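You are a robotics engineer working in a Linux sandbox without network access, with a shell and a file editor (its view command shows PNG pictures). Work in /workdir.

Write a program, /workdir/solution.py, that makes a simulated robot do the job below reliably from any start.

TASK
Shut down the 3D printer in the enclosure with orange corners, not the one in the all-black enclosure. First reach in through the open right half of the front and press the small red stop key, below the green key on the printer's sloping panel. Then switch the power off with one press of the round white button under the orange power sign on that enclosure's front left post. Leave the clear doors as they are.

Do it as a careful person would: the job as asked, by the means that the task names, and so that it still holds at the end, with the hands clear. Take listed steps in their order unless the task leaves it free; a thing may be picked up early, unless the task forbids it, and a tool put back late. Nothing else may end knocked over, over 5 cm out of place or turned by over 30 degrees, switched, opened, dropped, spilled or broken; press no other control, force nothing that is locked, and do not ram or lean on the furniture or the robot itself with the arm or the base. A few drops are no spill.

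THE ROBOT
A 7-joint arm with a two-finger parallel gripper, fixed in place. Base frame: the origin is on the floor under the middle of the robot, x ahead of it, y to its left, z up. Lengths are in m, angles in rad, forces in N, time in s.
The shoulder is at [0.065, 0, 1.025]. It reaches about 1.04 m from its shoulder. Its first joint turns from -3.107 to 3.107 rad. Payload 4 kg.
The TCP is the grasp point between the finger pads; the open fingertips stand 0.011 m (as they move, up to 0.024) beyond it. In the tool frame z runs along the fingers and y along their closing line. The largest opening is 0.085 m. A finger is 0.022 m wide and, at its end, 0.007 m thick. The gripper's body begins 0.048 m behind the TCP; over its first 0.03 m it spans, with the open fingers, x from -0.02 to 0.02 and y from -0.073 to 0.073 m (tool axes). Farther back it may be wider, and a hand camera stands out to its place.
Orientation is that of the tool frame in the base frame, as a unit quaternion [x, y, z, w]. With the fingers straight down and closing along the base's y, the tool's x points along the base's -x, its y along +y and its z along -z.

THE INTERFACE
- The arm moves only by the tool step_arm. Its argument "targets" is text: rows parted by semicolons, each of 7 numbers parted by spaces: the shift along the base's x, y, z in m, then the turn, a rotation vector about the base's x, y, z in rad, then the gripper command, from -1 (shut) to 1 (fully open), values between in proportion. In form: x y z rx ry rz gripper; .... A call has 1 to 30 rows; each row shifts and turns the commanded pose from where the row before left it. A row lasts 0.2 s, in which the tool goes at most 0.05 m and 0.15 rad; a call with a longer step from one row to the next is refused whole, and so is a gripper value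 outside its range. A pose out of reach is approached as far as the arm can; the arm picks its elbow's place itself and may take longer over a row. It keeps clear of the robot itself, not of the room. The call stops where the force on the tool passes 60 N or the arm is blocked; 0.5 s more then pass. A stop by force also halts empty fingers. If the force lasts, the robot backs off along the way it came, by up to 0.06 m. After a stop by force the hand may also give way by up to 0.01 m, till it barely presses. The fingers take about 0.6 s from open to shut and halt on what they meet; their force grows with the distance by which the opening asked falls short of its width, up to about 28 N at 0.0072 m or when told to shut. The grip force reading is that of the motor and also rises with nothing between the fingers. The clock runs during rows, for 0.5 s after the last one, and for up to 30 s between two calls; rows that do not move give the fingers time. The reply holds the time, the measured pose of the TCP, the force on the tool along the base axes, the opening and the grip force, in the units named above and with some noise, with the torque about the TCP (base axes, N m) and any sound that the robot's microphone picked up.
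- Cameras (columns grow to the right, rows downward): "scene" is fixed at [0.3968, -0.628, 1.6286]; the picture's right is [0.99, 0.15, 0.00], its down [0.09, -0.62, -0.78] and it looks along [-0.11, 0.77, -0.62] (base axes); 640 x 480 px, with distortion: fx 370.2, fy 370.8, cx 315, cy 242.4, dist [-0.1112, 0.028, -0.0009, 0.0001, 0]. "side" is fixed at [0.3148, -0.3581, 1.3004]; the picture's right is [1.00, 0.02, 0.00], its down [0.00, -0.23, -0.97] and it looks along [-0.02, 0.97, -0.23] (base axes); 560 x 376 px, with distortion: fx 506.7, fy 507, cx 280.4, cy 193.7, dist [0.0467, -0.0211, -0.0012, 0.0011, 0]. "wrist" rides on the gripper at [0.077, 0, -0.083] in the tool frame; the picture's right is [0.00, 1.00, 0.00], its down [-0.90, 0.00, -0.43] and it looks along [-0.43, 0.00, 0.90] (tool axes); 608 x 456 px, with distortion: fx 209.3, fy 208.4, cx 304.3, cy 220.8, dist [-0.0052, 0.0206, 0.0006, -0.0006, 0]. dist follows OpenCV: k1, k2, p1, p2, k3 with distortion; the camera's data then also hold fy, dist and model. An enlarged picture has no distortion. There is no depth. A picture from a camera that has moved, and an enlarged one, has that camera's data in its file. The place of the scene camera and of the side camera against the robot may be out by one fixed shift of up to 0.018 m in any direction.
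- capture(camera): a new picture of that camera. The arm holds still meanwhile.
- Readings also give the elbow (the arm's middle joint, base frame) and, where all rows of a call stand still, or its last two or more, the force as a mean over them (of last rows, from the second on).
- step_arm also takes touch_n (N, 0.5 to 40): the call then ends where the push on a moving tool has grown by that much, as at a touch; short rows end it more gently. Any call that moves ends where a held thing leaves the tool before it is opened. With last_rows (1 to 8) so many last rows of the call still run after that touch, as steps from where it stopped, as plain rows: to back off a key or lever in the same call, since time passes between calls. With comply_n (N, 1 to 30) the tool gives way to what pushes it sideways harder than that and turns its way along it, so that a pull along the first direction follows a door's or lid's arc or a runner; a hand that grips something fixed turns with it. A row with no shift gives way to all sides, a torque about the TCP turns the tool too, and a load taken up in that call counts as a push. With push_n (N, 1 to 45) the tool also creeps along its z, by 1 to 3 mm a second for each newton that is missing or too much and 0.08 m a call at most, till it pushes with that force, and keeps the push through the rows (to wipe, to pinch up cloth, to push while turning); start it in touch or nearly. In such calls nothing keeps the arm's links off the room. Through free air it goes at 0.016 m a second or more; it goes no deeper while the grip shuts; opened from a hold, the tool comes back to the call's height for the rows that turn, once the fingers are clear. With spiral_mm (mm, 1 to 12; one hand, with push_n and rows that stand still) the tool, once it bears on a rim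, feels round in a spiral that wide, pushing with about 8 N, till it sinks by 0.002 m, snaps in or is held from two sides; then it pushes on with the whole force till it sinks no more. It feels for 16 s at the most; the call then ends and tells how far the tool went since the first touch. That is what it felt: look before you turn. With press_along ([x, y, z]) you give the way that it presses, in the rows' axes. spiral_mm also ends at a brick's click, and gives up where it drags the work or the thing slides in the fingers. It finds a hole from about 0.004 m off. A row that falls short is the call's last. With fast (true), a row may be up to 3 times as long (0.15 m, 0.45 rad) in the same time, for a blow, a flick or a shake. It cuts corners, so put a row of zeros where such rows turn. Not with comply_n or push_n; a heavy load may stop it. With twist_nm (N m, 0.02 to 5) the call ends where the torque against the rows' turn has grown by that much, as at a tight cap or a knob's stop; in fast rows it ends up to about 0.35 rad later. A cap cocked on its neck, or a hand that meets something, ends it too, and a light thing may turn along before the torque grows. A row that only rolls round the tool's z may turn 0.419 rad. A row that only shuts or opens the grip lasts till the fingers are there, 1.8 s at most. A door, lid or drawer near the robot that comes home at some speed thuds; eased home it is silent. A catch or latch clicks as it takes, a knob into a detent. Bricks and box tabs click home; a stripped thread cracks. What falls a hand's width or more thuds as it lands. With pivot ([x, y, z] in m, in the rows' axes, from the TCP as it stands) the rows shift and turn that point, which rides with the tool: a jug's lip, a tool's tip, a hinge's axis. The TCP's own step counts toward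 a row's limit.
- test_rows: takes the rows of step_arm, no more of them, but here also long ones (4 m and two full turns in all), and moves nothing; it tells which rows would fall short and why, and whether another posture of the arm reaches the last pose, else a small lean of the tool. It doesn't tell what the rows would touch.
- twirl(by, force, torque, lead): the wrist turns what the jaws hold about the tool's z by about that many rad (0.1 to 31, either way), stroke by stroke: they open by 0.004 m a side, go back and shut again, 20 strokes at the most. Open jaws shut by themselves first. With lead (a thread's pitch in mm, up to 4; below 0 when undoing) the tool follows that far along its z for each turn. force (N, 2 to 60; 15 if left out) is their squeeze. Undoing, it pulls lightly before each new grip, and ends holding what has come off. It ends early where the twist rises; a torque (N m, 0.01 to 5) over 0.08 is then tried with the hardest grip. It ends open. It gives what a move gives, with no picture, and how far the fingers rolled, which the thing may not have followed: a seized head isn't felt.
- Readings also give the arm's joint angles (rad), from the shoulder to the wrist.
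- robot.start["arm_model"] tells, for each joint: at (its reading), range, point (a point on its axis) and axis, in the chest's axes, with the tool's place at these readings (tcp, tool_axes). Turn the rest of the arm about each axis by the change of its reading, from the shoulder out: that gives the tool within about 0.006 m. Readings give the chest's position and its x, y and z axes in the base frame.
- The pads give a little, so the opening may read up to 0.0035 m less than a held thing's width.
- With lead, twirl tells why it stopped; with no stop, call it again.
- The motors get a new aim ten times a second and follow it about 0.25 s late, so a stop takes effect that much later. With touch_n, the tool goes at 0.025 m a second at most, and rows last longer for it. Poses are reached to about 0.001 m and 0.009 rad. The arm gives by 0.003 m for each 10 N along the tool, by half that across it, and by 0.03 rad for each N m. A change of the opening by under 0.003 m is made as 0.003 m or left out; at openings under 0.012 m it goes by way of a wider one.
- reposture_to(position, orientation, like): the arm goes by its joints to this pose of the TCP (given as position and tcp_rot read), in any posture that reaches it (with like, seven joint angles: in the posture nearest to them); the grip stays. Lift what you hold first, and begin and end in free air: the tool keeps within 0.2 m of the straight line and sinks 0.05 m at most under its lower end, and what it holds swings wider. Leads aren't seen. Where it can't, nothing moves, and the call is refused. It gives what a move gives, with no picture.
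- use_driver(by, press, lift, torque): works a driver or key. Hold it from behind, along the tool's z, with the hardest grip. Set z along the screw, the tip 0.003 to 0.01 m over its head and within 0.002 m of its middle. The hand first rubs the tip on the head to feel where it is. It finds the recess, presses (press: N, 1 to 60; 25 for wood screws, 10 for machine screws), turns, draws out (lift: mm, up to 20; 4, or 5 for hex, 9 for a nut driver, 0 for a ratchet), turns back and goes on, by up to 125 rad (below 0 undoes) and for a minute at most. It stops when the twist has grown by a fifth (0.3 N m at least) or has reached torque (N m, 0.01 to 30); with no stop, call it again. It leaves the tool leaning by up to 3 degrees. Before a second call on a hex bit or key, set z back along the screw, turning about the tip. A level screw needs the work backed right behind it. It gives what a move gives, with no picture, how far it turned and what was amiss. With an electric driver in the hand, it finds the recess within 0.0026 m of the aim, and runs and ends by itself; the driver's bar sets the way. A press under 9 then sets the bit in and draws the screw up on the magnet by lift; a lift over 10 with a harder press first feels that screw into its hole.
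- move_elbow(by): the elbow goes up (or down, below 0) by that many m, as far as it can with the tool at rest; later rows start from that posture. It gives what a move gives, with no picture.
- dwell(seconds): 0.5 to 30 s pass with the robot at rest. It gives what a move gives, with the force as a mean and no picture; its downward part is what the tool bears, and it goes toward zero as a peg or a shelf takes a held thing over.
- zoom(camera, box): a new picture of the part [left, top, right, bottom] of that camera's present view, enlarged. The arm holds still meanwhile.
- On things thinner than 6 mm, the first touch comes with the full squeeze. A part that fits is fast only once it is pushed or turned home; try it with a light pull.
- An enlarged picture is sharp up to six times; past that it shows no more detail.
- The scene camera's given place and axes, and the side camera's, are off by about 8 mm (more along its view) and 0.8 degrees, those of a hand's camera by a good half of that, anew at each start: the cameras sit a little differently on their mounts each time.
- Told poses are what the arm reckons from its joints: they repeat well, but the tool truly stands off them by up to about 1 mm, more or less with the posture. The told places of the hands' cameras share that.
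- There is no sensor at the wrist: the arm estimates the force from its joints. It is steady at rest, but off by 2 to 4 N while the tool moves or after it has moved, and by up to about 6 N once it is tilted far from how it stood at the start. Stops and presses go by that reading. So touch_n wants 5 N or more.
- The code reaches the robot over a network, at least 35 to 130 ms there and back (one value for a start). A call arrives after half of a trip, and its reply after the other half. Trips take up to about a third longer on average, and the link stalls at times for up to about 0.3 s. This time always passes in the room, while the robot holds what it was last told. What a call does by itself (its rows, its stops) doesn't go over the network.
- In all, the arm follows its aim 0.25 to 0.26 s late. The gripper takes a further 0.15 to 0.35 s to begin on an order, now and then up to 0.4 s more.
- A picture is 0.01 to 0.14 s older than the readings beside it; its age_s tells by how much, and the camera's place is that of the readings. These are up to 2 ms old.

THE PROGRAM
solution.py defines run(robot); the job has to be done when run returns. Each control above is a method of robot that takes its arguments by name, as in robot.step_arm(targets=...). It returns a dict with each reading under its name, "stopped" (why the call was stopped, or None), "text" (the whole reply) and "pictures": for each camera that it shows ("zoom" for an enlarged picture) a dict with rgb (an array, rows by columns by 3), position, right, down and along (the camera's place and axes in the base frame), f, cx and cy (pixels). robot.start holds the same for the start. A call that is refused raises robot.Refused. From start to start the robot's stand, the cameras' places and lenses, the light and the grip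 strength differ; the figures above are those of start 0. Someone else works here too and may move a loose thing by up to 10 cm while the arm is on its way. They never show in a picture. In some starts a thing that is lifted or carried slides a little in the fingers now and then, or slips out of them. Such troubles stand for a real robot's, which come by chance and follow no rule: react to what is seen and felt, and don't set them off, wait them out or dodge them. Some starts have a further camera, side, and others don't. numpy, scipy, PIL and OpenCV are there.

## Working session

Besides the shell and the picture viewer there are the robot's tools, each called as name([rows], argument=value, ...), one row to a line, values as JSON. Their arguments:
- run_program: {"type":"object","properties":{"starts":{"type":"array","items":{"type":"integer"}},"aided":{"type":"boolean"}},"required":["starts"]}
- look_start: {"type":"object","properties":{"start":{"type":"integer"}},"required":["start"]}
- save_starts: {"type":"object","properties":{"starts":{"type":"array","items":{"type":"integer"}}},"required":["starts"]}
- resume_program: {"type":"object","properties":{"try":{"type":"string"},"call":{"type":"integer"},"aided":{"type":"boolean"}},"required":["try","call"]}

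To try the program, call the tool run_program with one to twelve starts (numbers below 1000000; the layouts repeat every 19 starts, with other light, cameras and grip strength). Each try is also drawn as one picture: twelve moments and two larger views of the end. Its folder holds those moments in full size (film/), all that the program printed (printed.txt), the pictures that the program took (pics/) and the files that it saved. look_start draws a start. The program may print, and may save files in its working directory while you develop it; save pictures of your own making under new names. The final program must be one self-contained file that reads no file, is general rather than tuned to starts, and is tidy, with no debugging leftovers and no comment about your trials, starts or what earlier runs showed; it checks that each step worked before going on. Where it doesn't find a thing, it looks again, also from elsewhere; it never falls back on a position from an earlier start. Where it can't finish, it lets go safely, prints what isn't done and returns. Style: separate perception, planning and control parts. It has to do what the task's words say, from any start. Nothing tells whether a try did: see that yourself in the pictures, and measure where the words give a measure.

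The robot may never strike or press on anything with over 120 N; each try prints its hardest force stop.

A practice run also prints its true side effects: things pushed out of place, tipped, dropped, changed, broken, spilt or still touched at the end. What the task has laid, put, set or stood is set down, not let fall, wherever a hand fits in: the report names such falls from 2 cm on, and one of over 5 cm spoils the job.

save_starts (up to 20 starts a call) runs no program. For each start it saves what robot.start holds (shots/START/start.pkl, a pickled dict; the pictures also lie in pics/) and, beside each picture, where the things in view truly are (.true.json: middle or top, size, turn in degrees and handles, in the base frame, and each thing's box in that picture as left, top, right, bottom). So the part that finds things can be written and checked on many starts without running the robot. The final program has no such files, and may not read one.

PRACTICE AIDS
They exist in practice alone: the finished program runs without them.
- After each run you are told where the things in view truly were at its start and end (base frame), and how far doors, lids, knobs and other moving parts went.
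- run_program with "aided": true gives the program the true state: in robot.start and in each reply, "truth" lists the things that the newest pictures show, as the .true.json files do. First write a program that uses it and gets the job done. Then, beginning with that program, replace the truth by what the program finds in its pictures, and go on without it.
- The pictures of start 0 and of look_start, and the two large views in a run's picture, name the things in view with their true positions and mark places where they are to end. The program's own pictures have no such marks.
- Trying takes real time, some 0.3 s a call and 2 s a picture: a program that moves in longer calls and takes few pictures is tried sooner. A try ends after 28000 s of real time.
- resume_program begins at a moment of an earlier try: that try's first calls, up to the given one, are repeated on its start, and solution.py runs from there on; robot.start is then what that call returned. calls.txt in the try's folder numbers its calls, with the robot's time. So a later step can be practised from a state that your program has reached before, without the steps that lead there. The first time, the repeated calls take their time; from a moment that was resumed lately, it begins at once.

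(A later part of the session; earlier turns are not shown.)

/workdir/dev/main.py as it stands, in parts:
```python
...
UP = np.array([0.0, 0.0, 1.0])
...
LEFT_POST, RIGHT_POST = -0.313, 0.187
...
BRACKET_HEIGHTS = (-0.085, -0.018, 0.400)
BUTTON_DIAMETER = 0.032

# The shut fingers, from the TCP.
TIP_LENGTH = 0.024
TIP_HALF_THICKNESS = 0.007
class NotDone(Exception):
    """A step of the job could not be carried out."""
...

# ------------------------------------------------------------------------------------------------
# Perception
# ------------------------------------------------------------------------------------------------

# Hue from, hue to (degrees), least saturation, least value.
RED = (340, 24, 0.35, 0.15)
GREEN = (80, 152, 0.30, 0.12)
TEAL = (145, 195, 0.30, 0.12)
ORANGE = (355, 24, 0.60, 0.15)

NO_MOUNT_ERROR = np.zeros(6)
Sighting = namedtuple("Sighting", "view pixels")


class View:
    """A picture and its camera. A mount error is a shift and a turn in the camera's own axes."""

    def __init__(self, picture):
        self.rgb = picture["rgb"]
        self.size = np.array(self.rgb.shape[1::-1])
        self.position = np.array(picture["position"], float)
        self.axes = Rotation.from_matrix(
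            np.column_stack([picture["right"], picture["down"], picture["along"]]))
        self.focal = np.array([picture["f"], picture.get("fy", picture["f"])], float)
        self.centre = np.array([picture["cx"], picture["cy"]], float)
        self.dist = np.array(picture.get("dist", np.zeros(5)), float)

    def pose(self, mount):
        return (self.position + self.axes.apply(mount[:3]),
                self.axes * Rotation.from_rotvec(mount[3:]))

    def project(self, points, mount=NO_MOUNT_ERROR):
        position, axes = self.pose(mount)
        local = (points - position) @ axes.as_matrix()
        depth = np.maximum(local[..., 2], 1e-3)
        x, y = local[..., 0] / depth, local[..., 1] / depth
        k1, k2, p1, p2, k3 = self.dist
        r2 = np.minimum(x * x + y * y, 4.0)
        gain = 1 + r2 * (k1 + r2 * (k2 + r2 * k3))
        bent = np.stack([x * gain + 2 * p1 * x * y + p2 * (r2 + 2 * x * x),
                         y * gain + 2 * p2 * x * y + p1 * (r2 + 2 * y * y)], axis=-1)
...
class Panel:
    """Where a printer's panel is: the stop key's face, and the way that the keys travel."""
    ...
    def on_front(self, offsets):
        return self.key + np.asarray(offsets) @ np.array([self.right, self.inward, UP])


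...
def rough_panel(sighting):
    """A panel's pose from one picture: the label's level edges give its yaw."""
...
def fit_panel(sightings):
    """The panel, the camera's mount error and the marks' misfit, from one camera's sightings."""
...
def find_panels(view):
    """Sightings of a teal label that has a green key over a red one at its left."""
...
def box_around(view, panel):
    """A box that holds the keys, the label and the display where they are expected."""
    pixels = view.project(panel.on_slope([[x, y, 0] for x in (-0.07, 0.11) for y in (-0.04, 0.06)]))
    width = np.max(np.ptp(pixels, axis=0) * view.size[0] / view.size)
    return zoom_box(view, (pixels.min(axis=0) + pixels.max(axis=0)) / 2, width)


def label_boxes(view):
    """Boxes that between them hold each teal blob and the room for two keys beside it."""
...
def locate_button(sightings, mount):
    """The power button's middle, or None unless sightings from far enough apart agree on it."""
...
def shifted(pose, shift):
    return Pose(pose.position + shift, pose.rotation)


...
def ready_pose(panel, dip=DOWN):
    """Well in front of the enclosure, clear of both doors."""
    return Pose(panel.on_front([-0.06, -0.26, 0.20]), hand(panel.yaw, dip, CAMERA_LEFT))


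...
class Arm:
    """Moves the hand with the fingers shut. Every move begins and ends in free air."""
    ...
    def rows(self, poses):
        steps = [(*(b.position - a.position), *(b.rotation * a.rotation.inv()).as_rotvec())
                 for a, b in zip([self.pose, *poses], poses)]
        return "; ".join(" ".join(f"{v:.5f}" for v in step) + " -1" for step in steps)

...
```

run_program(starts=[5,10,18], aided=true)

```text
start 5: the program ran to its end; ended at 188 s after 178 calls; force stops 0; side effects: none; picture: runs/009_start5/film.png
truly, at the start (base frame, m): orange enclosure printer stop key middle [0.501, 0.377, 0.958], slid to -0.0 (shut 0.0, open 0.002); orange enclosure power button middle [0.256, 0.578, 0.979], slid to -0.0 (shut 0.0, open 0.003); orange enclosure left door middle [0.357, 0.483, 1.146], turned to 0.0 degrees (shut 0.0, open 130.0); orange enclosure right door middle [0.568, 0.143, 1.146], turned to 121.0 degrees (shut 0.0, open 130.0); orange enclosure printer dial middle [0.419, 0.467, 0.969], turned to -50.0 degrees (shut -50.0, open 50.0); orange enclosure printer start key middle [0.512, 0.388, 0.974], slid to -0.0 (shut 0.0, open 0.002); orange enclosure light key middle [0.612, 0.327, 1.347], slid to -0.0 (shut 0.0, open 0.002); orange nozzle drawer middle [0.444, 0.522, 0.84], slid to 0.0 (shut 0.0, open 0.16); orange tool drawer middle [0.57, 0.396, 0.84], slid to 0.0 (shut 0.0, open 0.16); blue cable clamp middle [0.616, 0.569, 1.005], turned -37.0 degrees; orange enclosure print head middle [0.697, 0.516, 1.062], slid to 0.078 (shut -0.11, open 0.11); unfinished blue print middle [0.684, 0.497, 0.998], turned -40.0 degrees; filament feed tube middle [0.738, 0.471, 1.242]
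truly, at the end (base frame, m): orange enclosure printer stop key middle [0.501, 0.377, 0.958], slid to -0.0 (shut 0.0, open 0.002); orange enclosure power button middle [0.256, 0.578, 0.979], slid to -0.0 (shut 0.0, open 0.003); orange enclosure printer dial middle [0.419, 0.467, 0.969], turned to -50.0 degrees (shut -50.0, open 50.0); orange enclosure left door middle [0.357, 0.483, 1.146], turned to 0.0 degrees (shut 0.0, open 130.0); orange nozzle drawer middle [0.444, 0.522, 0.84], slid to 0.0 (shut 0.0, open 0.16); orange enclosure printer start key middle [0.512, 0.388, 0.974], slid to -0.0 (shut 0.0, open 0.002); blue cable clamp middle [0.616, 0.569, 1.005], turned -37.0 degrees; orange enclosure printer gantry middle [0.598, 0.663, 1.04], slid to -0.0 (shut -0.006, open 0.19); orange tool drawer middle [0.57, 0.396, 0.84], slid to 0.0 (shut 0.0, open 0.16)
truly, parts that move: orange enclosure printer stop key slides from 0 (shut) to 2 (open) mm: -0 at the start, -0 to 2 on the way, -0 at the end; orange enclosure power button slides from 0 (shut) to 3 (open) mm: -0 at the start, -0 to 3 on the way, -0 at the end; orange enclosure left door turns from 0 (shut) to 130 (open) degrees: 0 at the start, 0 to 0 on the way, 0 at the end; orange enclosure right door turns from 0 (shut) to 130 (open) degrees: 121 at the start, 121 to 121 on the way, 121 at the end; orange enclosure printer dial turns from -50 (shut) to 50 (open) degrees: -50 at the start, -50 to -50 on the way, -50 at the end; orange enclosure printer start key slides from 0 (shut) to 2 (open) mm: -0 at the start, -0 to -0 on the way, -0 at the end; orange enclosure light key slides from 0 (shut) to 2 (open) mm: -0 at the start, -0 to -0 on the way, -0 at the end; orange nozzle drawer slides from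 0 (shut) to 160 (open) mm: 0 at the start, 0 to 0 on the way, 0 at the end
held 4 6/2.0* 9/2.0* 16/2.0* 14/2.0* 17/2.0* 20/2.0* 21/2.0* 12/2.0* 16/2.0* 18/2.0*
held 7 9/2.0* 9/2.0* 13/2.0* 13/2.0* 21/2.0* 20/2.0* 21/2.0* 11/2.0* 17/2.0* 19/2.0*
held 4 6/3.0* 7/3.0* 7/3.0* 11/3.0* 13/3.0* 13/3.0* 17/3.0* 5/3.0* 12/3.0* 14/3.0*
held 7 5/3.0* 6/3.0* 9/3.0* 11/3.0* 11/3.0* 12/3.0* 15/3.0* 10/3.0* 12/3.0* 15/3.0*

start 10: the program ran to its end; ended at 176 s after 179 calls; force stops 0; side effects: none; picture: runs/009_start10/film.png
truly, at the start (base frame, m): orange enclosure printer stop key middle [0.572, 0.306, 0.958], slid to -0.0 (shut 0.0, open 0.002); orange enclosure power button middle [0.327, 0.507, 0.979], slid to -0.0 (shut 0.0, open 0.003); orange enclosure right door middle [0.639, 0.072, 1.146], turned to 121.0 degrees (shut 0.0, open 130.0); orange enclosure left door middle [0.427, 0.412, 1.146], turned to 0.0 degrees (shut 0.0, open 130.0); orange enclosure printer start key middle [0.583, 0.317, 0.974], slid to -0.0 (shut 0.0, open 0.002); orange enclosure printer dial middle [0.49, 0.397, 0.969], turned to -50.0 degrees (shut -50.0, open 50.0)
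truly, at the end (base frame, m): orange enclosure printer stop key middle [0.572, 0.306, 0.958], slid to -0.0 (shut 0.0, open 0.002); orange enclosure power button middle [0.327, 0.507, 0.979], slid to -0.0 (shut 0.0, open 0.003); orange enclosure printer dial middle [0.49, 0.397, 0.969], turned to -50.0 degrees (shut -50.0, open 50.0); orange enclosure left door middle [0.427, 0.412, 1.146], turned to 0.0 degrees (shut 0.0, open 130.0); orange nozzle drawer middle [0.515, 0.451, 0.84], slid to 0.0 (shut 0.0, open 0.16); orange enclosure printer start key middle [0.583, 0.317, 0.974], slid to -0.0 (shut 0.0, open 0.002); blue cable clamp middle [0.686, 0.499, 1.005], turned -37.0 degrees; orange enclosure printer gantry middle [0.669, 0.593, 1.04], slid to -0.0 (shut -0.006, open 0.19); orange tool drawer middle [0.641, 0.325, 0.84], slid to 0.0 (shut 0.0, open 0.16)
truly, parts that move: orange enclosure printer stop key slides from 0 (shut) to 2 (open) mm: -0 at the start, -0 to 2 on the way, -0 at the end; orange enclosure power button slides from 0 (shut) to 3 (open) mm: -0 at the start, -0 to 3 on the way, -0 at the end; orange enclosure right door turns from 0 (shut) to 130 (open) degrees: 121 at the start, 121 to 121 on the way, 121 at the end; orange enclosure left door turns from 0 (shut) to 130 (open) degrees: 0 at the start, 0 to 0 on the way, 0 at the end; orange enclosure printer start key slides from 0 (shut) to 2 (open) mm: -0 at the start, -0 to -0 on the way, -0 at the end; orange enclosure printer dial turns from -50 (shut) to 50 (open) degrees: -50 at the start, -50 to -50 on the way, -50 at the end; orange tool drawer slides from 0 (shut) to 160 (open) mm: 0 at the start, 0 to 0 on the way, 0 at the end; orange nozzle drawer slides from 0 (shut) to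 160 (open) mm: 0 at the start, 0 to 0 on the way, 0 at the end
held 4 7/2.0* 11/2.0* 9/2.0* 13/2.0* 14/2.0* 17/2.0* 20/2.0* 11/2.0* 15/2.0* 18/2.0*
held 7 12/2.0* 8/2.0* 12/2.0* 12/2.0* 16/2.0* 16/2.0* 22/2.0* 12/2.0* 14/2.0* 22/2.0*
held 4 3/3.0* 6/3.0* 8/3.0* 9/3.0* 10/3.0* 15/3.0* 14/3.0* 6/3.0* 10/3.0* 14/3.0*
held 7 4/3.0* 6/3.0* 8/3.0* 9/3.0* 12/3.0* 12/3.0* 15/3.0* 7/3.0* 9/3.0* 13/3.0*

start 18: the program ran to its end; ended at 174 s after 179 calls; force stops 0; side effects: none; picture: runs/009_start18/film.png
truly, at the start (base frame, m): orange enclosure printer stop key middle [0.537, 0.342, 0.958], slid to -0.0 (shut 0.0, open 0.002); orange enclosure power button middle [0.292, 0.542, 0.979], slid to -0.0 (shut 0.0, open 0.003); orange enclosure right door middle [0.604, 0.107, 1.146], turned to 121.0 degrees (shut 0.0, open 130.0); orange enclosure light key middle [0.648, 0.292, 1.347], slid to -0.0 (shut 0.0, open 0.002); orange enclosure left door middle [0.392, 0.448, 1.146], turned to 0.0 degrees (shut 0.0, open 130.0); black enclosure left door middle [0.816, -0.048, 1.23], turned to 99.0 degrees (shut 0.0, open 130.0)
truly, at the end (base frame, m): orange enclosure printer stop key middle [0.537, 0.342, 0.958], slid to -0.0 (shut 0.0, open 0.002); orange enclosure power button middle [0.292, 0.542, 0.979], slid to -0.0 (shut 0.0, open 0.003); orange enclosure printer dial middle [0.454, 0.432, 0.969], turned to -50.0 degrees (shut -50.0, open 50.0); orange enclosure left door middle [0.392, 0.448, 1.146], turned to 0.0 degrees (shut 0.0, open 130.0); orange nozzle drawer middle [0.479, 0.487, 0.84], slid to 0.0 (shut 0.0, open 0.16); orange enclosure printer start key middle [0.547, 0.352, 0.974], slid to -0.0 (shut 0.0, open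 0.002); blue cable clamp middle [0.651, 0.534, 1.005], turned -37.0 degrees; orange enclosure printer gantry middle [0.633, 0.628, 1.04], slid to -0.0 (shut -0.006, open 0.19); orange tool drawer middle [0.606, 0.361, 0.84], slid to 0.0 (shut 0.0, open 0.16)
truly, parts that move: orange enclosure printer stop key slides from 0 (shut) to 2 (open) mm: -0 at the start, -0 to 2 on the way, -0 at the end; orange enclosure power button slides from 0 (shut) to 3 (open) mm: -0 at the start, -0 to 3 on the way, -0 at the end; orange enclosure right door turns from 0 (shut) to 130 (open) degrees: 121 at the start, 121 to 121 on the way, 121 at the end; orange enclosure light key slides from 0 (shut) to 2 (open) mm: -0 at the start, -0 to -0 on the way, -0 at the end; orange enclosure left door turns from 0 (shut) to 130 (open) degrees: 0 at the start, 0 to 0 on the way, 0 at the end; black enclosure left door turns from 0 (shut) to 130 (open) degrees: 99 at the start, 99 to 99 on the way, 99 at the end; orange enclosure printer dial turns from -50 (shut) to 50 (open) degrees: -50 at the start, -50 to -50 on the way, -50 at the end; orange enclosure printer start key slides from 0 (shut) to 2 (open) mm: -0 at the start, -0 to -0 on the way, -0 at the end
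held 4 7/2.0* 14/2.0* 16/2.0* 16/2.0* 19/2.0* 18/2.0* 21/2.0* 14/2.0* 18/2.0* 20/2.0*
held 7 10/2.0* 12/2.0* 13/2.0* 13/2.0* 18/2.0* 17/2.0* 23/2.0* 13/2.0* 17/2.0* 23/2.0*
held 4 4/3.0* 8/3.0* 9/3.0* 12/3.0* 12/3.0* 14/3.0* 17/3.0* 7/3.0* 12/3.0* 16/3.0*
held 7 6/3.0* 6/3.0* 6/3.0* 9/3.0* 13/3.0* 14/3.0* 16/3.0* 9/3.0* 11/3.0* 15/3.0*
```

```bash
cd /workdir; cat > dev/exp5.py <<'EOF'

def run(robot):
    arm = Arm(robot)
    P = Panel(np.array([0.572, 0.377, 0.958]), np.pi/4)
    for dz in (0, 0.015, 0.03, 0.05, -0.03):
        g = shifted(ready_pose(P), np.array([-0.007, -0.012, dz]))
        for path in (swing, straight):
            poses = path(arm.pose, g)
            r = robot.test_rows(targets=arm.rows(poses[:30]))
            print(dz, path.__name__, len(poses), r['text'][:330].replace('\n', ' | '))
EOF
cat dev/main.py dev/exp5.py > solution.py
python3 - <<'EOF'
import pickle,numpy as np
for i in range(19):
    s=pickle.load(open(f'/workdir/shots/{i}/start.pkl','rb'))
    p=np.array(s['position']); print(i, p, 'r %.3f az %.0f'%(np.hypot(*p[:2]), np.degrees(np.arctan2(p[1],p[0]))), s['tcp_rot'], s['joint angles'], list(s['pictures']))
EOF
```

```text
0 [0.0373 0.3742 1.152 ] r 0.376 az 84 [-0.001, 1.0, 0.001, 0.0] [1.642, 0.145, 0.019, 1.361, -0.003, 1.634, 1.518] ['scene', 'wrist', 'side']
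1 [0.2291 0.2982 1.2011] r 0.376 az 52 [0.0, 1.0, -0.001, 0.0] [1.08, 0.086, 0.033, 1.272, -0.002, 1.785, 2.094] ['scene', 'wrist', 'side']
2 [0.3735 0.0515 1.1515] r 0.377 az 8 [0.0, 1.0, 0.0, 0.002] [1.916, -0.349, 1.306, 1.541, 0.34, 1.686, 2.555] ['scene', 'wrist', 'side']
3 [0.0523 0.3722 1.1511] r 0.376 az 82 [0.0, 1.0, -0.001, 0.0] [1.618, 0.14, 0.035, 1.37, -0.005, 1.634, 1.56] ['scene', 'wrist', 'side']
4 [0.4154 0.1139 1.1513] r 0.431 az 15 [0.0, 1.0, 0.0, 0.0] [-0.387, 0.236, -0.916, 1.346, 0.187, 1.649, 2.641] ['scene', 'wrist', 'side']
5 [0.3343 0.2929 1.1761] r 0.444 az 41 [-0.001, 1.0, 0.0, 0.0] [0.826, 0.216, 0.016, 1.194, -0.003, 1.73, 2.332] ['scene', 'wrist', 'side']
6 [0.0874 0.3659 1.1517] r 0.376 az 77 [-0.001, 1.0, 0.0, 0.0] [1.504, 0.126, 0.016, 1.386, -0.002, 1.63, 1.653] ['scene', 'wrist', 'side']
7 [0.1856 0.3272 1.199 ] r 0.376 az 60 [0.0, 1.0, 0.0, 0.0] [1.237, 0.101, 0.044, 1.262, -0.005, 1.778, 1.946] ['scene', 'wrist', 'side']
8 [0.2815 0.2491 1.1507] r 0.376 az 42 [0.001, 1.0, 0.0, -0.001] [0.843, 0.047, 0.005, 1.477, -0.002, 1.62, 2.302] ['scene', 'wrist', 'side']
9 [0.1331 0.352  1.1507] r 0.376 az 69 [-0.001, 1.0, 0.0, 0.0] [1.358, 0.11, -0.003, 1.407, 0.0, 1.627, 1.78] ['scene', 'wrist', 'side']
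10 [0.3654 0.0906 1.1513] r 0.376 az 14 [0.0, 1.0, 0.0, 0.0] [-0.901, 0.408, -1.733, 1.485, 0.407, 1.714, 2.354] ['scene', 'wrist', 'side']
11 [0.0028 0.3761 1.1952] r 0.376 az 90 [-0.001, 1.0, 0.001, 0.0] [1.145, 0.251, -0.812, 1.168, 0.187, 1.794, 1.243] ['scene', 'wrist', 'side']
12 [0.2453 0.2853 1.1722] r 0.376 az 49 [0.0, 1.0, 0.001, 0.001] [1.021, 0.065, 0.033, 1.388, -0.002, 1.688, 2.154] ['scene', 'wrist', 'side']
13 [0.1816 0.3292 1.1514] r 0.376 az 61 [-0.001, 1.0, 0.0, 0.0] [1.201, 0.089, -0.012, 1.429, 0.0, 1.625, 1.929] ['scene', 'wrist', 'side']
14 [0.3764 0.0141 1.1992] r 0.377 az 2 [0.0, 1.0, 0.001, 0.001] [2.086, -0.59, 1.107, 1.374, 0.576, 1.988, 2.342] ['scene', 'wrist', 'side']
15 [0.2365 0.2925 1.1514] r 0.376 az 51 [0.0, 1.0, 0.0, 0.0] [1.019, 0.066, -0.005, 1.454, 0.0, 1.621, 2.119] ['scene', 'wrist', 'side']
16 [0.2384 0.2913 1.1513] r 0.376 az 51 [-0.001, 1.0, 0.0, 0.0] [1.009, 0.065, -0.009, 1.454, 0.0, 1.621, 2.124] ['scene', 'wrist', 'side']
17 [0.0245 0.375  1.1953] r 0.376 az 86 [-0.001, 1.0, 0.001, 0.0] [1.354, 0.188, -0.405, 1.187, 0.075, 1.78, 1.405] ['scene', 'wrist', 'side']
18 [0.3763 0.0095 1.2113] r 0.376 az 1 [0.001, 1.0, 0.001, 0.0] [1.944, -0.426, 1.253, 1.328, 0.431, 1.92, 2.578] ['scene', 'wrist', 'side']
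```

run_program(starts=[0], aided=true)

```text
start 0: the program ran to its end; ended at 1 s after 10 calls; force stops 0; side effects: none; picture: runs/010_start0/film.png
truly, at the start (base frame, m): orange enclosure printer stop key middle [0.572, 0.377, 0.958], slid to -0.0 (shut 0.0, open 0.002); orange enclosure power button middle [0.327, 0.578, 0.979], slid to -0.0 (shut 0.0, open 0.003); orange enclosure left door middle [0.428, 0.483, 1.146], turned to 0.0 degrees (shut 0.0, open 130.0)
truly, at the end (base frame, m): orange enclosure printer stop key middle [0.572, 0.377, 0.958], slid to -0.0 (shut 0.0, open 0.002); orange enclosure power button middle [0.327, 0.578, 0.979], slid to -0.0 (shut 0.0, open 0.003); orange enclosure left door middle [0.428, 0.483, 1.146], turned to 0.0 degrees (shut 0.0, open 130.0)
truly, parts that move: orange enclosure printer stop key slides from 0 (shut) to 2 (open) mm: -0 at the start, -0 to -0 on the way, -0 at the end; orange enclosure power button slides from 0 (shut) to 3 (open) mm: -0 at the start, -0 to -0 on the way, -0 at the end; orange enclosure left door turns from 0 (shut) to 130 (open) degrees: 0 at the start, 0 to 0 on the way, 0 at the end
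0 swing 17 every row is in reach
0 straight 12 every row is in reach
0.015 swing 17 every row is in reach
0.015 straight 12 every row is in reach
0.03 swing 17 would fall short: row 5 (row 5: the arm would meet the robot's body; short by 0.009 m and 0.017 rad; another posture of the arm reaches the last pose)
0.03 straight 12 every row is in reach
0.05 swing 18 would fall short: row 6 (row 6: the arm would meet the robot's body; short by 0.019 m and 0.052 rad; another posture of the arm reaches the last pose)
0.05 straight 12 every row is in reach
-0.03 swing 17 every row is in reach
-0.03 straight 12 every row is in reach
```

```bash
cd /workdir; cp dev/main.py dev/main_v1.py; python3 - <<'EOF'
s=open('dev/main.py').read()
head=s[:s.index("# ------------------------------------------------------------------------------------------------\n# Planning")]
head=head.replace("BUTTON_DIAMETER = 0.032\n","BUTTON_DIAMETER = 0.032\nBUTTON_HALF_LENGTH = 0.005\n")
tail='''# ------------------------------------------------------------------------------------------------
# Planning
# ------------------------------------------------------------------------------------------------

Pose = namedtuple("Pose", "position rotation")
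CAMERA_LEFT, CAMERA_OVER, CAMERA_RIGHT = -np.pi / 2, 0.0, np.pi / 2
DOWN = np.pi / 2
VIEW_GAP = 0.17                   # between the fingertips and the stop key, for a look at the panel
PRESS_GAP = 0.012                 # a press begins this far before the control
SEARCH_RADIUS = 0.38              # the hand stays this near to the robot while it searches


def hand(yaw, dip, roll):
    """Fingers toward that yaw, dipping below the level, with the camera rolled from the top."""
    ahead = np.array([np.cos(yaw), np.sin(yaw), 0.0])
    z = ahead * np.cos(dip) - UP * np.sin(dip)
    x = ahead * np.sin(dip) + UP * np.cos(dip)
    upright = Rotation.from_matrix(np.column_stack([x, np.cross(z, x), z]))
    return upright * Rotation.from_rotvec([0, 0, roll])


def shifted(pose, shift):
    return Pose(pose.position + shift, pose.rotation)


def straight(start, goal, step=0.03, turn=0.11):
    """The poses after each of equal rows from start to goal."""
    shift = goal.position - start.position
    spin = (goal.rotation * start.rotation.inv()).as_rotvec()
    count = int(max(np.linalg.norm(shift) / step, np.linalg.norm(spin) / turn)) + 1
    return [Pose(start.position + t * shift, Rotation.from_rotvec(t * spin) * start.rotation)
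            for t in np.linspace(0, 1, count + 1)[1:]]


def swing(start, goal):
    """Like straight, but round the robot's upright axis, so as to stay off the robot itself."""
    a, b = (complex(*pose.position[:2]) for pose in (start, goal))
    poses = straight(start, goal, step=0.02)
    places = a * (b / a) ** np.linspace(0, 1, len(poses) + 1)[1:]
    return [Pose(np.array([place.real, place.imag, pose.position[2]]), pose.rotation)
            for place, pose in zip(places, poses)]


def lookouts(start):
    """Places to search from, each with the hand hanging down and with it looking outward."""
    x, y, z = start.position
    radius = min(np.hypot(x, y), SEARCH_RADIUS)
    for yaw in np.arctan2(y, x) + np.radians([0, -25, -50, 25, 50, 75, -75]):
        place = np.array([radius * np.cos(yaw), radius * np.sin(yaw), z])
        yield (Pose(place, hand(yaw, DOWN, CAMERA_LEFT)),
               Pose(place, hand(yaw, np.radians(60), CAMERA_OVER)))


def ready_pose(panel, dip=np.radians(70)):
    """Well in front of the enclosure, clear of both doors."""
    return Pose(panel.on_front([-0.06, -0.26, 0.20]), hand(panel.yaw, dip, CAMERA_LEFT))


def key_pose(panel, gap, roll):
    """Square to the panel, with the fingertips that far from the stop key."""
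    return Pose(panel.key - (gap + TIP_LENGTH) * panel.travel, hand(panel.yaw, panel.dip, roll))


def between_pose(panel):
    """Halfway from the stop key to the power button, in front of the shut door."""
    return Pose(panel.on_front([-0.12, -0.16, 0.14]), hand(panel.yaw, panel.dip, CAMERA_OVER))


def post_lookouts(panel, lift):
    """Poses that show the foot of the left post from different sides."""
    return [Pose(panel.on_front([LEFT_POST + right, inward, up + lift]),
                 hand(panel.yaw, dip, CAMERA_LEFT))
            for right, inward, up, dip in ((0.08, -0.15, 0.14, 0.75), (0.05, -0.12, 0.03, 0.55),
                                           (0.10, -0.13, 0.07, 0.65), (0.04, -0.14, 0.16, 0.85))]


def button_pose(panel, button, gap, dip):
    """With the fingertips' upper edge, which leads, that far before the power button."""
    rotation = hand(panel.yaw, dip, CAMERA_LEFT)
    edge = rotation.apply([0, TIP_HALF_THICKNESS, TIP_LENGTH])
    return Pose(button - (BUTTON_HALF_LENGTH + gap) * panel.inward - edge, rotation)


# ------------------------------------------------------------------------------------------------
# Control
# ------------------------------------------------------------------------------------------------

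MAX_ROWS = 30
GUARD_FORCE = 12                  # ends an approach that meets something
MAX_PRESS_FORCE = 40
PRESS_ROW = 0.004                 # the length of a row in a press
KEY_DEPTH = 0.008                 # a press aims this far past the face: travel and the arm's give
BUTTON_DEPTH = 0.0095


class Arm:
    """Moves the hand with the fingers shut. Every move begins and ends in free air."""

    def __init__(self, robot):
        self.robot = robot
        self.reading = robot.start

    @property
    def pose(self):
        return Pose(np.array(self.reading["position"]), Rotation.from_quat(self.reading["tcp_rot"]))

    @property
    def force(self):
        return np.array(self.reading["ft_force"])

    def capture(self, camera):
        return View(self.robot.capture(camera=camera)["pictures"][camera])

    def zoom(self, camera, box):
        return View(self.robot.zoom(camera=camera, box=box)["pictures"]["zoom"])

    def rows(self, poses):
        steps = [(*(b.position - a.position), *(b.rotation * a.rotation.inv()).as_rotvec())
                 for a, b in zip([self.pose, *poses], poses[:MAX_ROWS])]
        return "; ".join(" ".join(f"{v:.5f}" for v in step) + " -1" for step in steps)

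    def reaches(self, poses):
        return "would fall short" not in self.robot.test_rows(targets=self.rows(poses))

    def follow(self, poses, **guard):
        """Whether the rows ran to their end."""
        self.reading = self.robot.step_arm(targets=self.rows(poses), **guard)
        return not self.reading["stopped"]

    def is_at(self, goal):
        return (np.linalg.norm(self.pose.position - goal.position) < 0.003
                and (self.pose.rotation * goal.rotation.inv()).magnitude() < 0.03)

    def try_move(self, goal, path=straight, **guard):
        """Whether the hand got there. If it is stopped on its way, it goes back."""
        start = self.pose
        for _ in range(3):
            poses = [*path(self.pose, goal), goal]
            if not self.reaches(poses):
                return False
            if not self.follow(poses, **guard):
                print(f"The hand was stopped ({self.reading['stopped']}) and goes back.")
                self.follow(path(self.pose, start))
                return False
            if self.is_at(goal):
                return True
        return False

    def move(self, goal):
        if not self.try_move(goal):
            raise NotDone(f"the hand can't get to {np.round(goal.position, 3)}")

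    def travel(self, goal):
        """A long way: on the level, round the robot or else straight, and then up or down."""
        level = shifted(goal, UP * (self.pose.position - goal.position))
        return (any(self.try_move(level, path) for path in (swing, straight))
                and (self.is_at(goal) or self.try_move(goal)))

    def square_up(self):
        """With the hand hanging down, bring the arm into one upright plane, off its joints' ends."""
        joints = self.reading["joint angles"]
        if max(abs(joints[2]), abs(joints[4])) < 0.3:
            return
        x, y, _ = self.pose.position - self.robot.start["arm_model"]["point"][0]
        like = [float(np.arctan2(y, x)), 0.0, 0.0, joints[3], 0.0, joints[5], joints[6]]
        try:
            self.reading = self.robot.reposture_to(
                position=self.reading["position"], orientation=self.reading["tcp_rot"], like=like)
        except self.robot.Refused:
            print("The arm keeps its posture.")

    def push(self, shift):
        return self.follow(straight(self.pose, shifted(self.pose, shift), step=PRESS_ROW))

    def press(self, before, way, depth):
        """Go to the pose before a control, press it once and come back. Whether it clicked.

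        One steady stroke takes the control to its end, since a finger that lingers at the
        switching point may work it twice. A stiff control is pushed on without letting go.
        """
        start = self.pose
        if not self.try_move(before, touch_n=GUARD_FORCE):
            return False
        idle, gone = self.force, 0.0
        for stroke in [PRESS_GAP + depth] + [PRESS_ROW] * 3:
            stopped = not self.push(stroke * way)
            gone += stroke
            clicked = "click" in str(self.reading.get("heard"))
            if clicked or stopped or (idle - self.force) @ way > MAX_PRESS_FORCE:
                break
        self.follow(straight(self.pose, shifted(self.pose, -gone * way), step=3 * PRESS_ROW))
        self.try_move(start)
        return clicked


# ------------------------------------------------------------------------------------------------
# The job
# ------------------------------------------------------------------------------------------------

RETRY_OFFSETS = (0.0, 0.02, 0.04)     # each new attempt looks from a little farther off
LIT_TEXT_SHARE = 0.03


class Shutdown:
    def __init__(self, robot):
        self.arm = Arm(robot)
        self.cameras = [name for name in ("scene", "side") if name in robot.start["pictures"]]
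        self.panel = None
        self.mount = NO_MOUNT_ERROR
        self.to_do = ["press the stop key", "switch the power off", "see that the display is dark"]

    def search(self, cameras):
        """The panel of the printer in the enclosure with orange corners, or None."""
        for camera in cameras:
            view = self.arm.capture(camera)
            for box in label_boxes(view)[:20]:
                for sighting in find_panels(self.arm.zoom(camera, box)):
                    panel = fit_panel([sighting])[0]
                    if has_orange_corners(view, panel):
                        return panel
        return None

    def search_by_hand(self):
        """Like search, from several places; the fixed cameras may see past the arm by then."""
        for hanging, looking in lookouts(self.arm.pose):
            if self.arm.travel(hanging):
                self.arm.square_up()
                self.arm.try_move(looking)
                panel = self.search(["wrist", *self.cameras])
                self.arm.move(hanging)
                if panel is not None:
                    return panel
        raise NotDone("no printer was seen in an enclosure with orange corners")

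    def go_to_printer(self):
        self.panel = self.search(self.cameras) or self.search_by_hand()
        if not self.arm.travel(ready_pose(self.panel, DOWN)):
            raise NotDone("the hand can't get in front of the enclosure")
        self.arm.square_up()

    def sight_panel(self):
        """The hand camera's sighting of the chosen panel, or None."""
        view = self.arm.capture("wrist")
        for box in [box_around(view, self.panel), *label_boxes(view)[:4]]:
            for sighting in find_panels(self.arm.zoom("wrist", box)):
                if np.linalg.norm(rough_panel(sighting)[0].key - self.panel.key) < 0.15:
                    return sighting
        return None

    def measure_panel(self, offset):
        """Look while rolling about the line of the press. Whether the looks agree."""
        sightings = []
        for plan in (lambda: ready_pose(self.panel),
                     lambda: key_pose(self.panel, VIEW_GAP + offset, CAMERA_LEFT),
                     lambda: key_pose(self.panel, VIEW_GAP + offset, CAMERA_OVER),
                     lambda: key_pose(self.panel, VIEW_GAP + offset, CAMERA_RIGHT),
                     lambda: key_pose(self.panel, 0.10 + offset, CAMERA_RIGHT)):
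            sighting = self.sight_panel() if self.arm.try_move(plan()) else None
            if sighting is not None:
                sightings.append(sighting)
                self.panel, self.mount, misfit = fit_panel(sightings)
        return len(sightings) >= 4 and misfit < 0.0008

    def press_stop_key(self):
        for offset in RETRY_OFFSETS:
            clicked = self.measure_panel(offset) and self.arm.press(
                key_pose(self.panel, PRESS_GAP, CAMERA_RIGHT), self.panel.travel, KEY_DEPTH)
            if clicked:
                return
            self.arm.move(key_pose(self.panel, VIEW_GAP, CAMERA_OVER))
        raise NotDone("the stop key was not seen well enough or did not click")

    def display_is_lit(self):
        """True or False, or None where the panel can't be seen."""
        for offset in RETRY_OFFSETS:
            self.arm.move(key_pose(self.panel, VIEW_GAP + offset, CAMERA_OVER))
            sighting = self.sight_panel()
            if sighting is not None:
                return text_share(sighting) > LIT_TEXT_SHARE
        return None

    def measure_button(self, poses):
        """The power button's middle, or None."""
        sightings = []
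        for pose in poses:
            if self.arm.try_move(pose):
                view = self.arm.capture("wrist")
                pixel = find_button(view, self.panel, self.mount)
                if pixel is not None:
                    sightings.append(Sighting(view, pixel))
                button = locate_button(sightings, self.mount)
                if button is not None:
                    return button
        return None

    def press_button(self, offset):
        """Go from the panel to the left post, press the button and return. Whether it clicked."""
        poses = post_lookouts(self.panel, offset)
        self.arm.move(between_pose(self.panel))
        button = self.measure_button(poses)
        clicked = False
        for dip in (0.5, 0.65, 0.8) if button is not None else ():
            if self.arm.try_move(button_pose(self.panel, button, 0.045, dip)):
                clicked = self.arm.press(button_pose(self.panel, button, PRESS_GAP, dip),
                                         self.panel.inward, BUTTON_DEPTH)
                break
        self.arm.try_move(poses[0])
        self.arm.try_move(between_pose(self.panel))
        return clicked

    def switch_off(self):
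        """The button toggles, so it is tried again only where it neither clicked nor worked."""
        was_lit = self.display_is_lit()
        for offset in RETRY_OFFSETS:
            if self.press_button(offset) or (was_lit and self.display_is_lit() is False):
                return
        raise NotDone("the power button was not found or did not click")

    def check_display(self):
        lit = self.display_is_lit()
        if lit is not False:
            raise NotDone("the display is still lit" if lit else "the display can't be seen")

    def carry_out(self):
        self.go_to_printer()
        try:
            for step in (self.press_stop_key, self.switch_off, self.check_display):
                step()
                self.to_do.pop(0)
        finally:
            self.arm.try_move(between_pose(self.panel))
            self.arm.try_move(ready_pose(self.panel))


def run(robot):
    job = Shutdown(robot)
    try:
        job.carry_out()
    except (NotDone, robot.Refused) as trouble:
        print(f"Stopped: {trouble}. Not done: {', '.join(job.to_do) or 'nothing'}.")
    else:
        print("The stop key was pressed and the power is off.")
'''
open('dev/main.py','w').write(head+tail)
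EOF
cat > dev/dbg.py <<'EOF'


# ---- development wrapper ----
_LOG = []
_hoc = has_orange_corners
def has_orange_corners(view, panel):
    r = _hoc(view, panel)
    _LOG.append('cand%s y%.0f %s' % (np.round(panel.key, 3).tolist(), np.degrees(panel.yaw), r))
    return r
_follow = Arm.follow
_JMAX = np.zeros(7)
def follow(self, poses, **g):
    r = _follow(self, poses, **g)
    np.maximum(_JMAX, np.abs(self.reading['joint angles']), out=_JMAX)
    if self.reading.get('heard'): _LOG.append('<%s %.0fN>' % (self.reading['heard'], np.linalg.norm(self.force)))
    return r
Arm.follow = follow
_reaches = Arm.reaches
def reaches(self, poses):
    r = _reaches(self, poses)
    if not r: _LOG.append('UNREACH%s %s' % (np.round(poses[-1].position, 3).tolist(), self.robot.test_rows(targets=self.rows(poses))['text'][:110]))
    return r
Arm.reaches = reaches
_mp = Shutdown.measure_panel
def mp(self, o):
    r = _mp(self, o); _LOG.append('key%s y%.1f d%.1f %s' % (np.round(self.panel.key, 4).tolist(), np.degrees(self.panel.yaw), np.degrees(self.panel.dip), r)); return r
Shutdown.measure_panel = mp
_sp = Shutdown.sight_panel
def sp(self):
    r = _sp(self)
    if r is None: _LOG.append('NOSIGHT')
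    return r
Shutdown.sight_panel = sp
_fb = find_button
def find_button(*a):
    r = _fb(*a)
    if r is None: _LOG.append('NOBUTTON')
    return r
_mb = Shutdown.measure_button
def mb(self, p):
    r = _mb(self, p); _LOG.append('but%s' % (None if r is None else np.round(r, 4).tolist())); return r
Shutdown.measure_button = mb
_ts = text_share
def text_share(s):
    r = _ts(s); _LOG.append('txt%.2f' % r); return r
_init = Shutdown.__init__
CAMS = None
def init(self, robot):
    _init(self, robot); _LOG.append(','.join(self.cameras))
    if CAMS is not None: self.cameras = [c for c in self.cameras if c in CAMS]
Shutdown.__init__ = init
_run = run
def run(robot):
    _LOG.clear(); _JMAX[:] = 0
    try: _run(robot)
    finally: print(' '.join(_LOG), 'J', _JMAX.round(1).tolist())
EOF
cat dev/main.py dev/dbg.py > solution.py; python3 -c "import solution"
```

```text
(no output)
```

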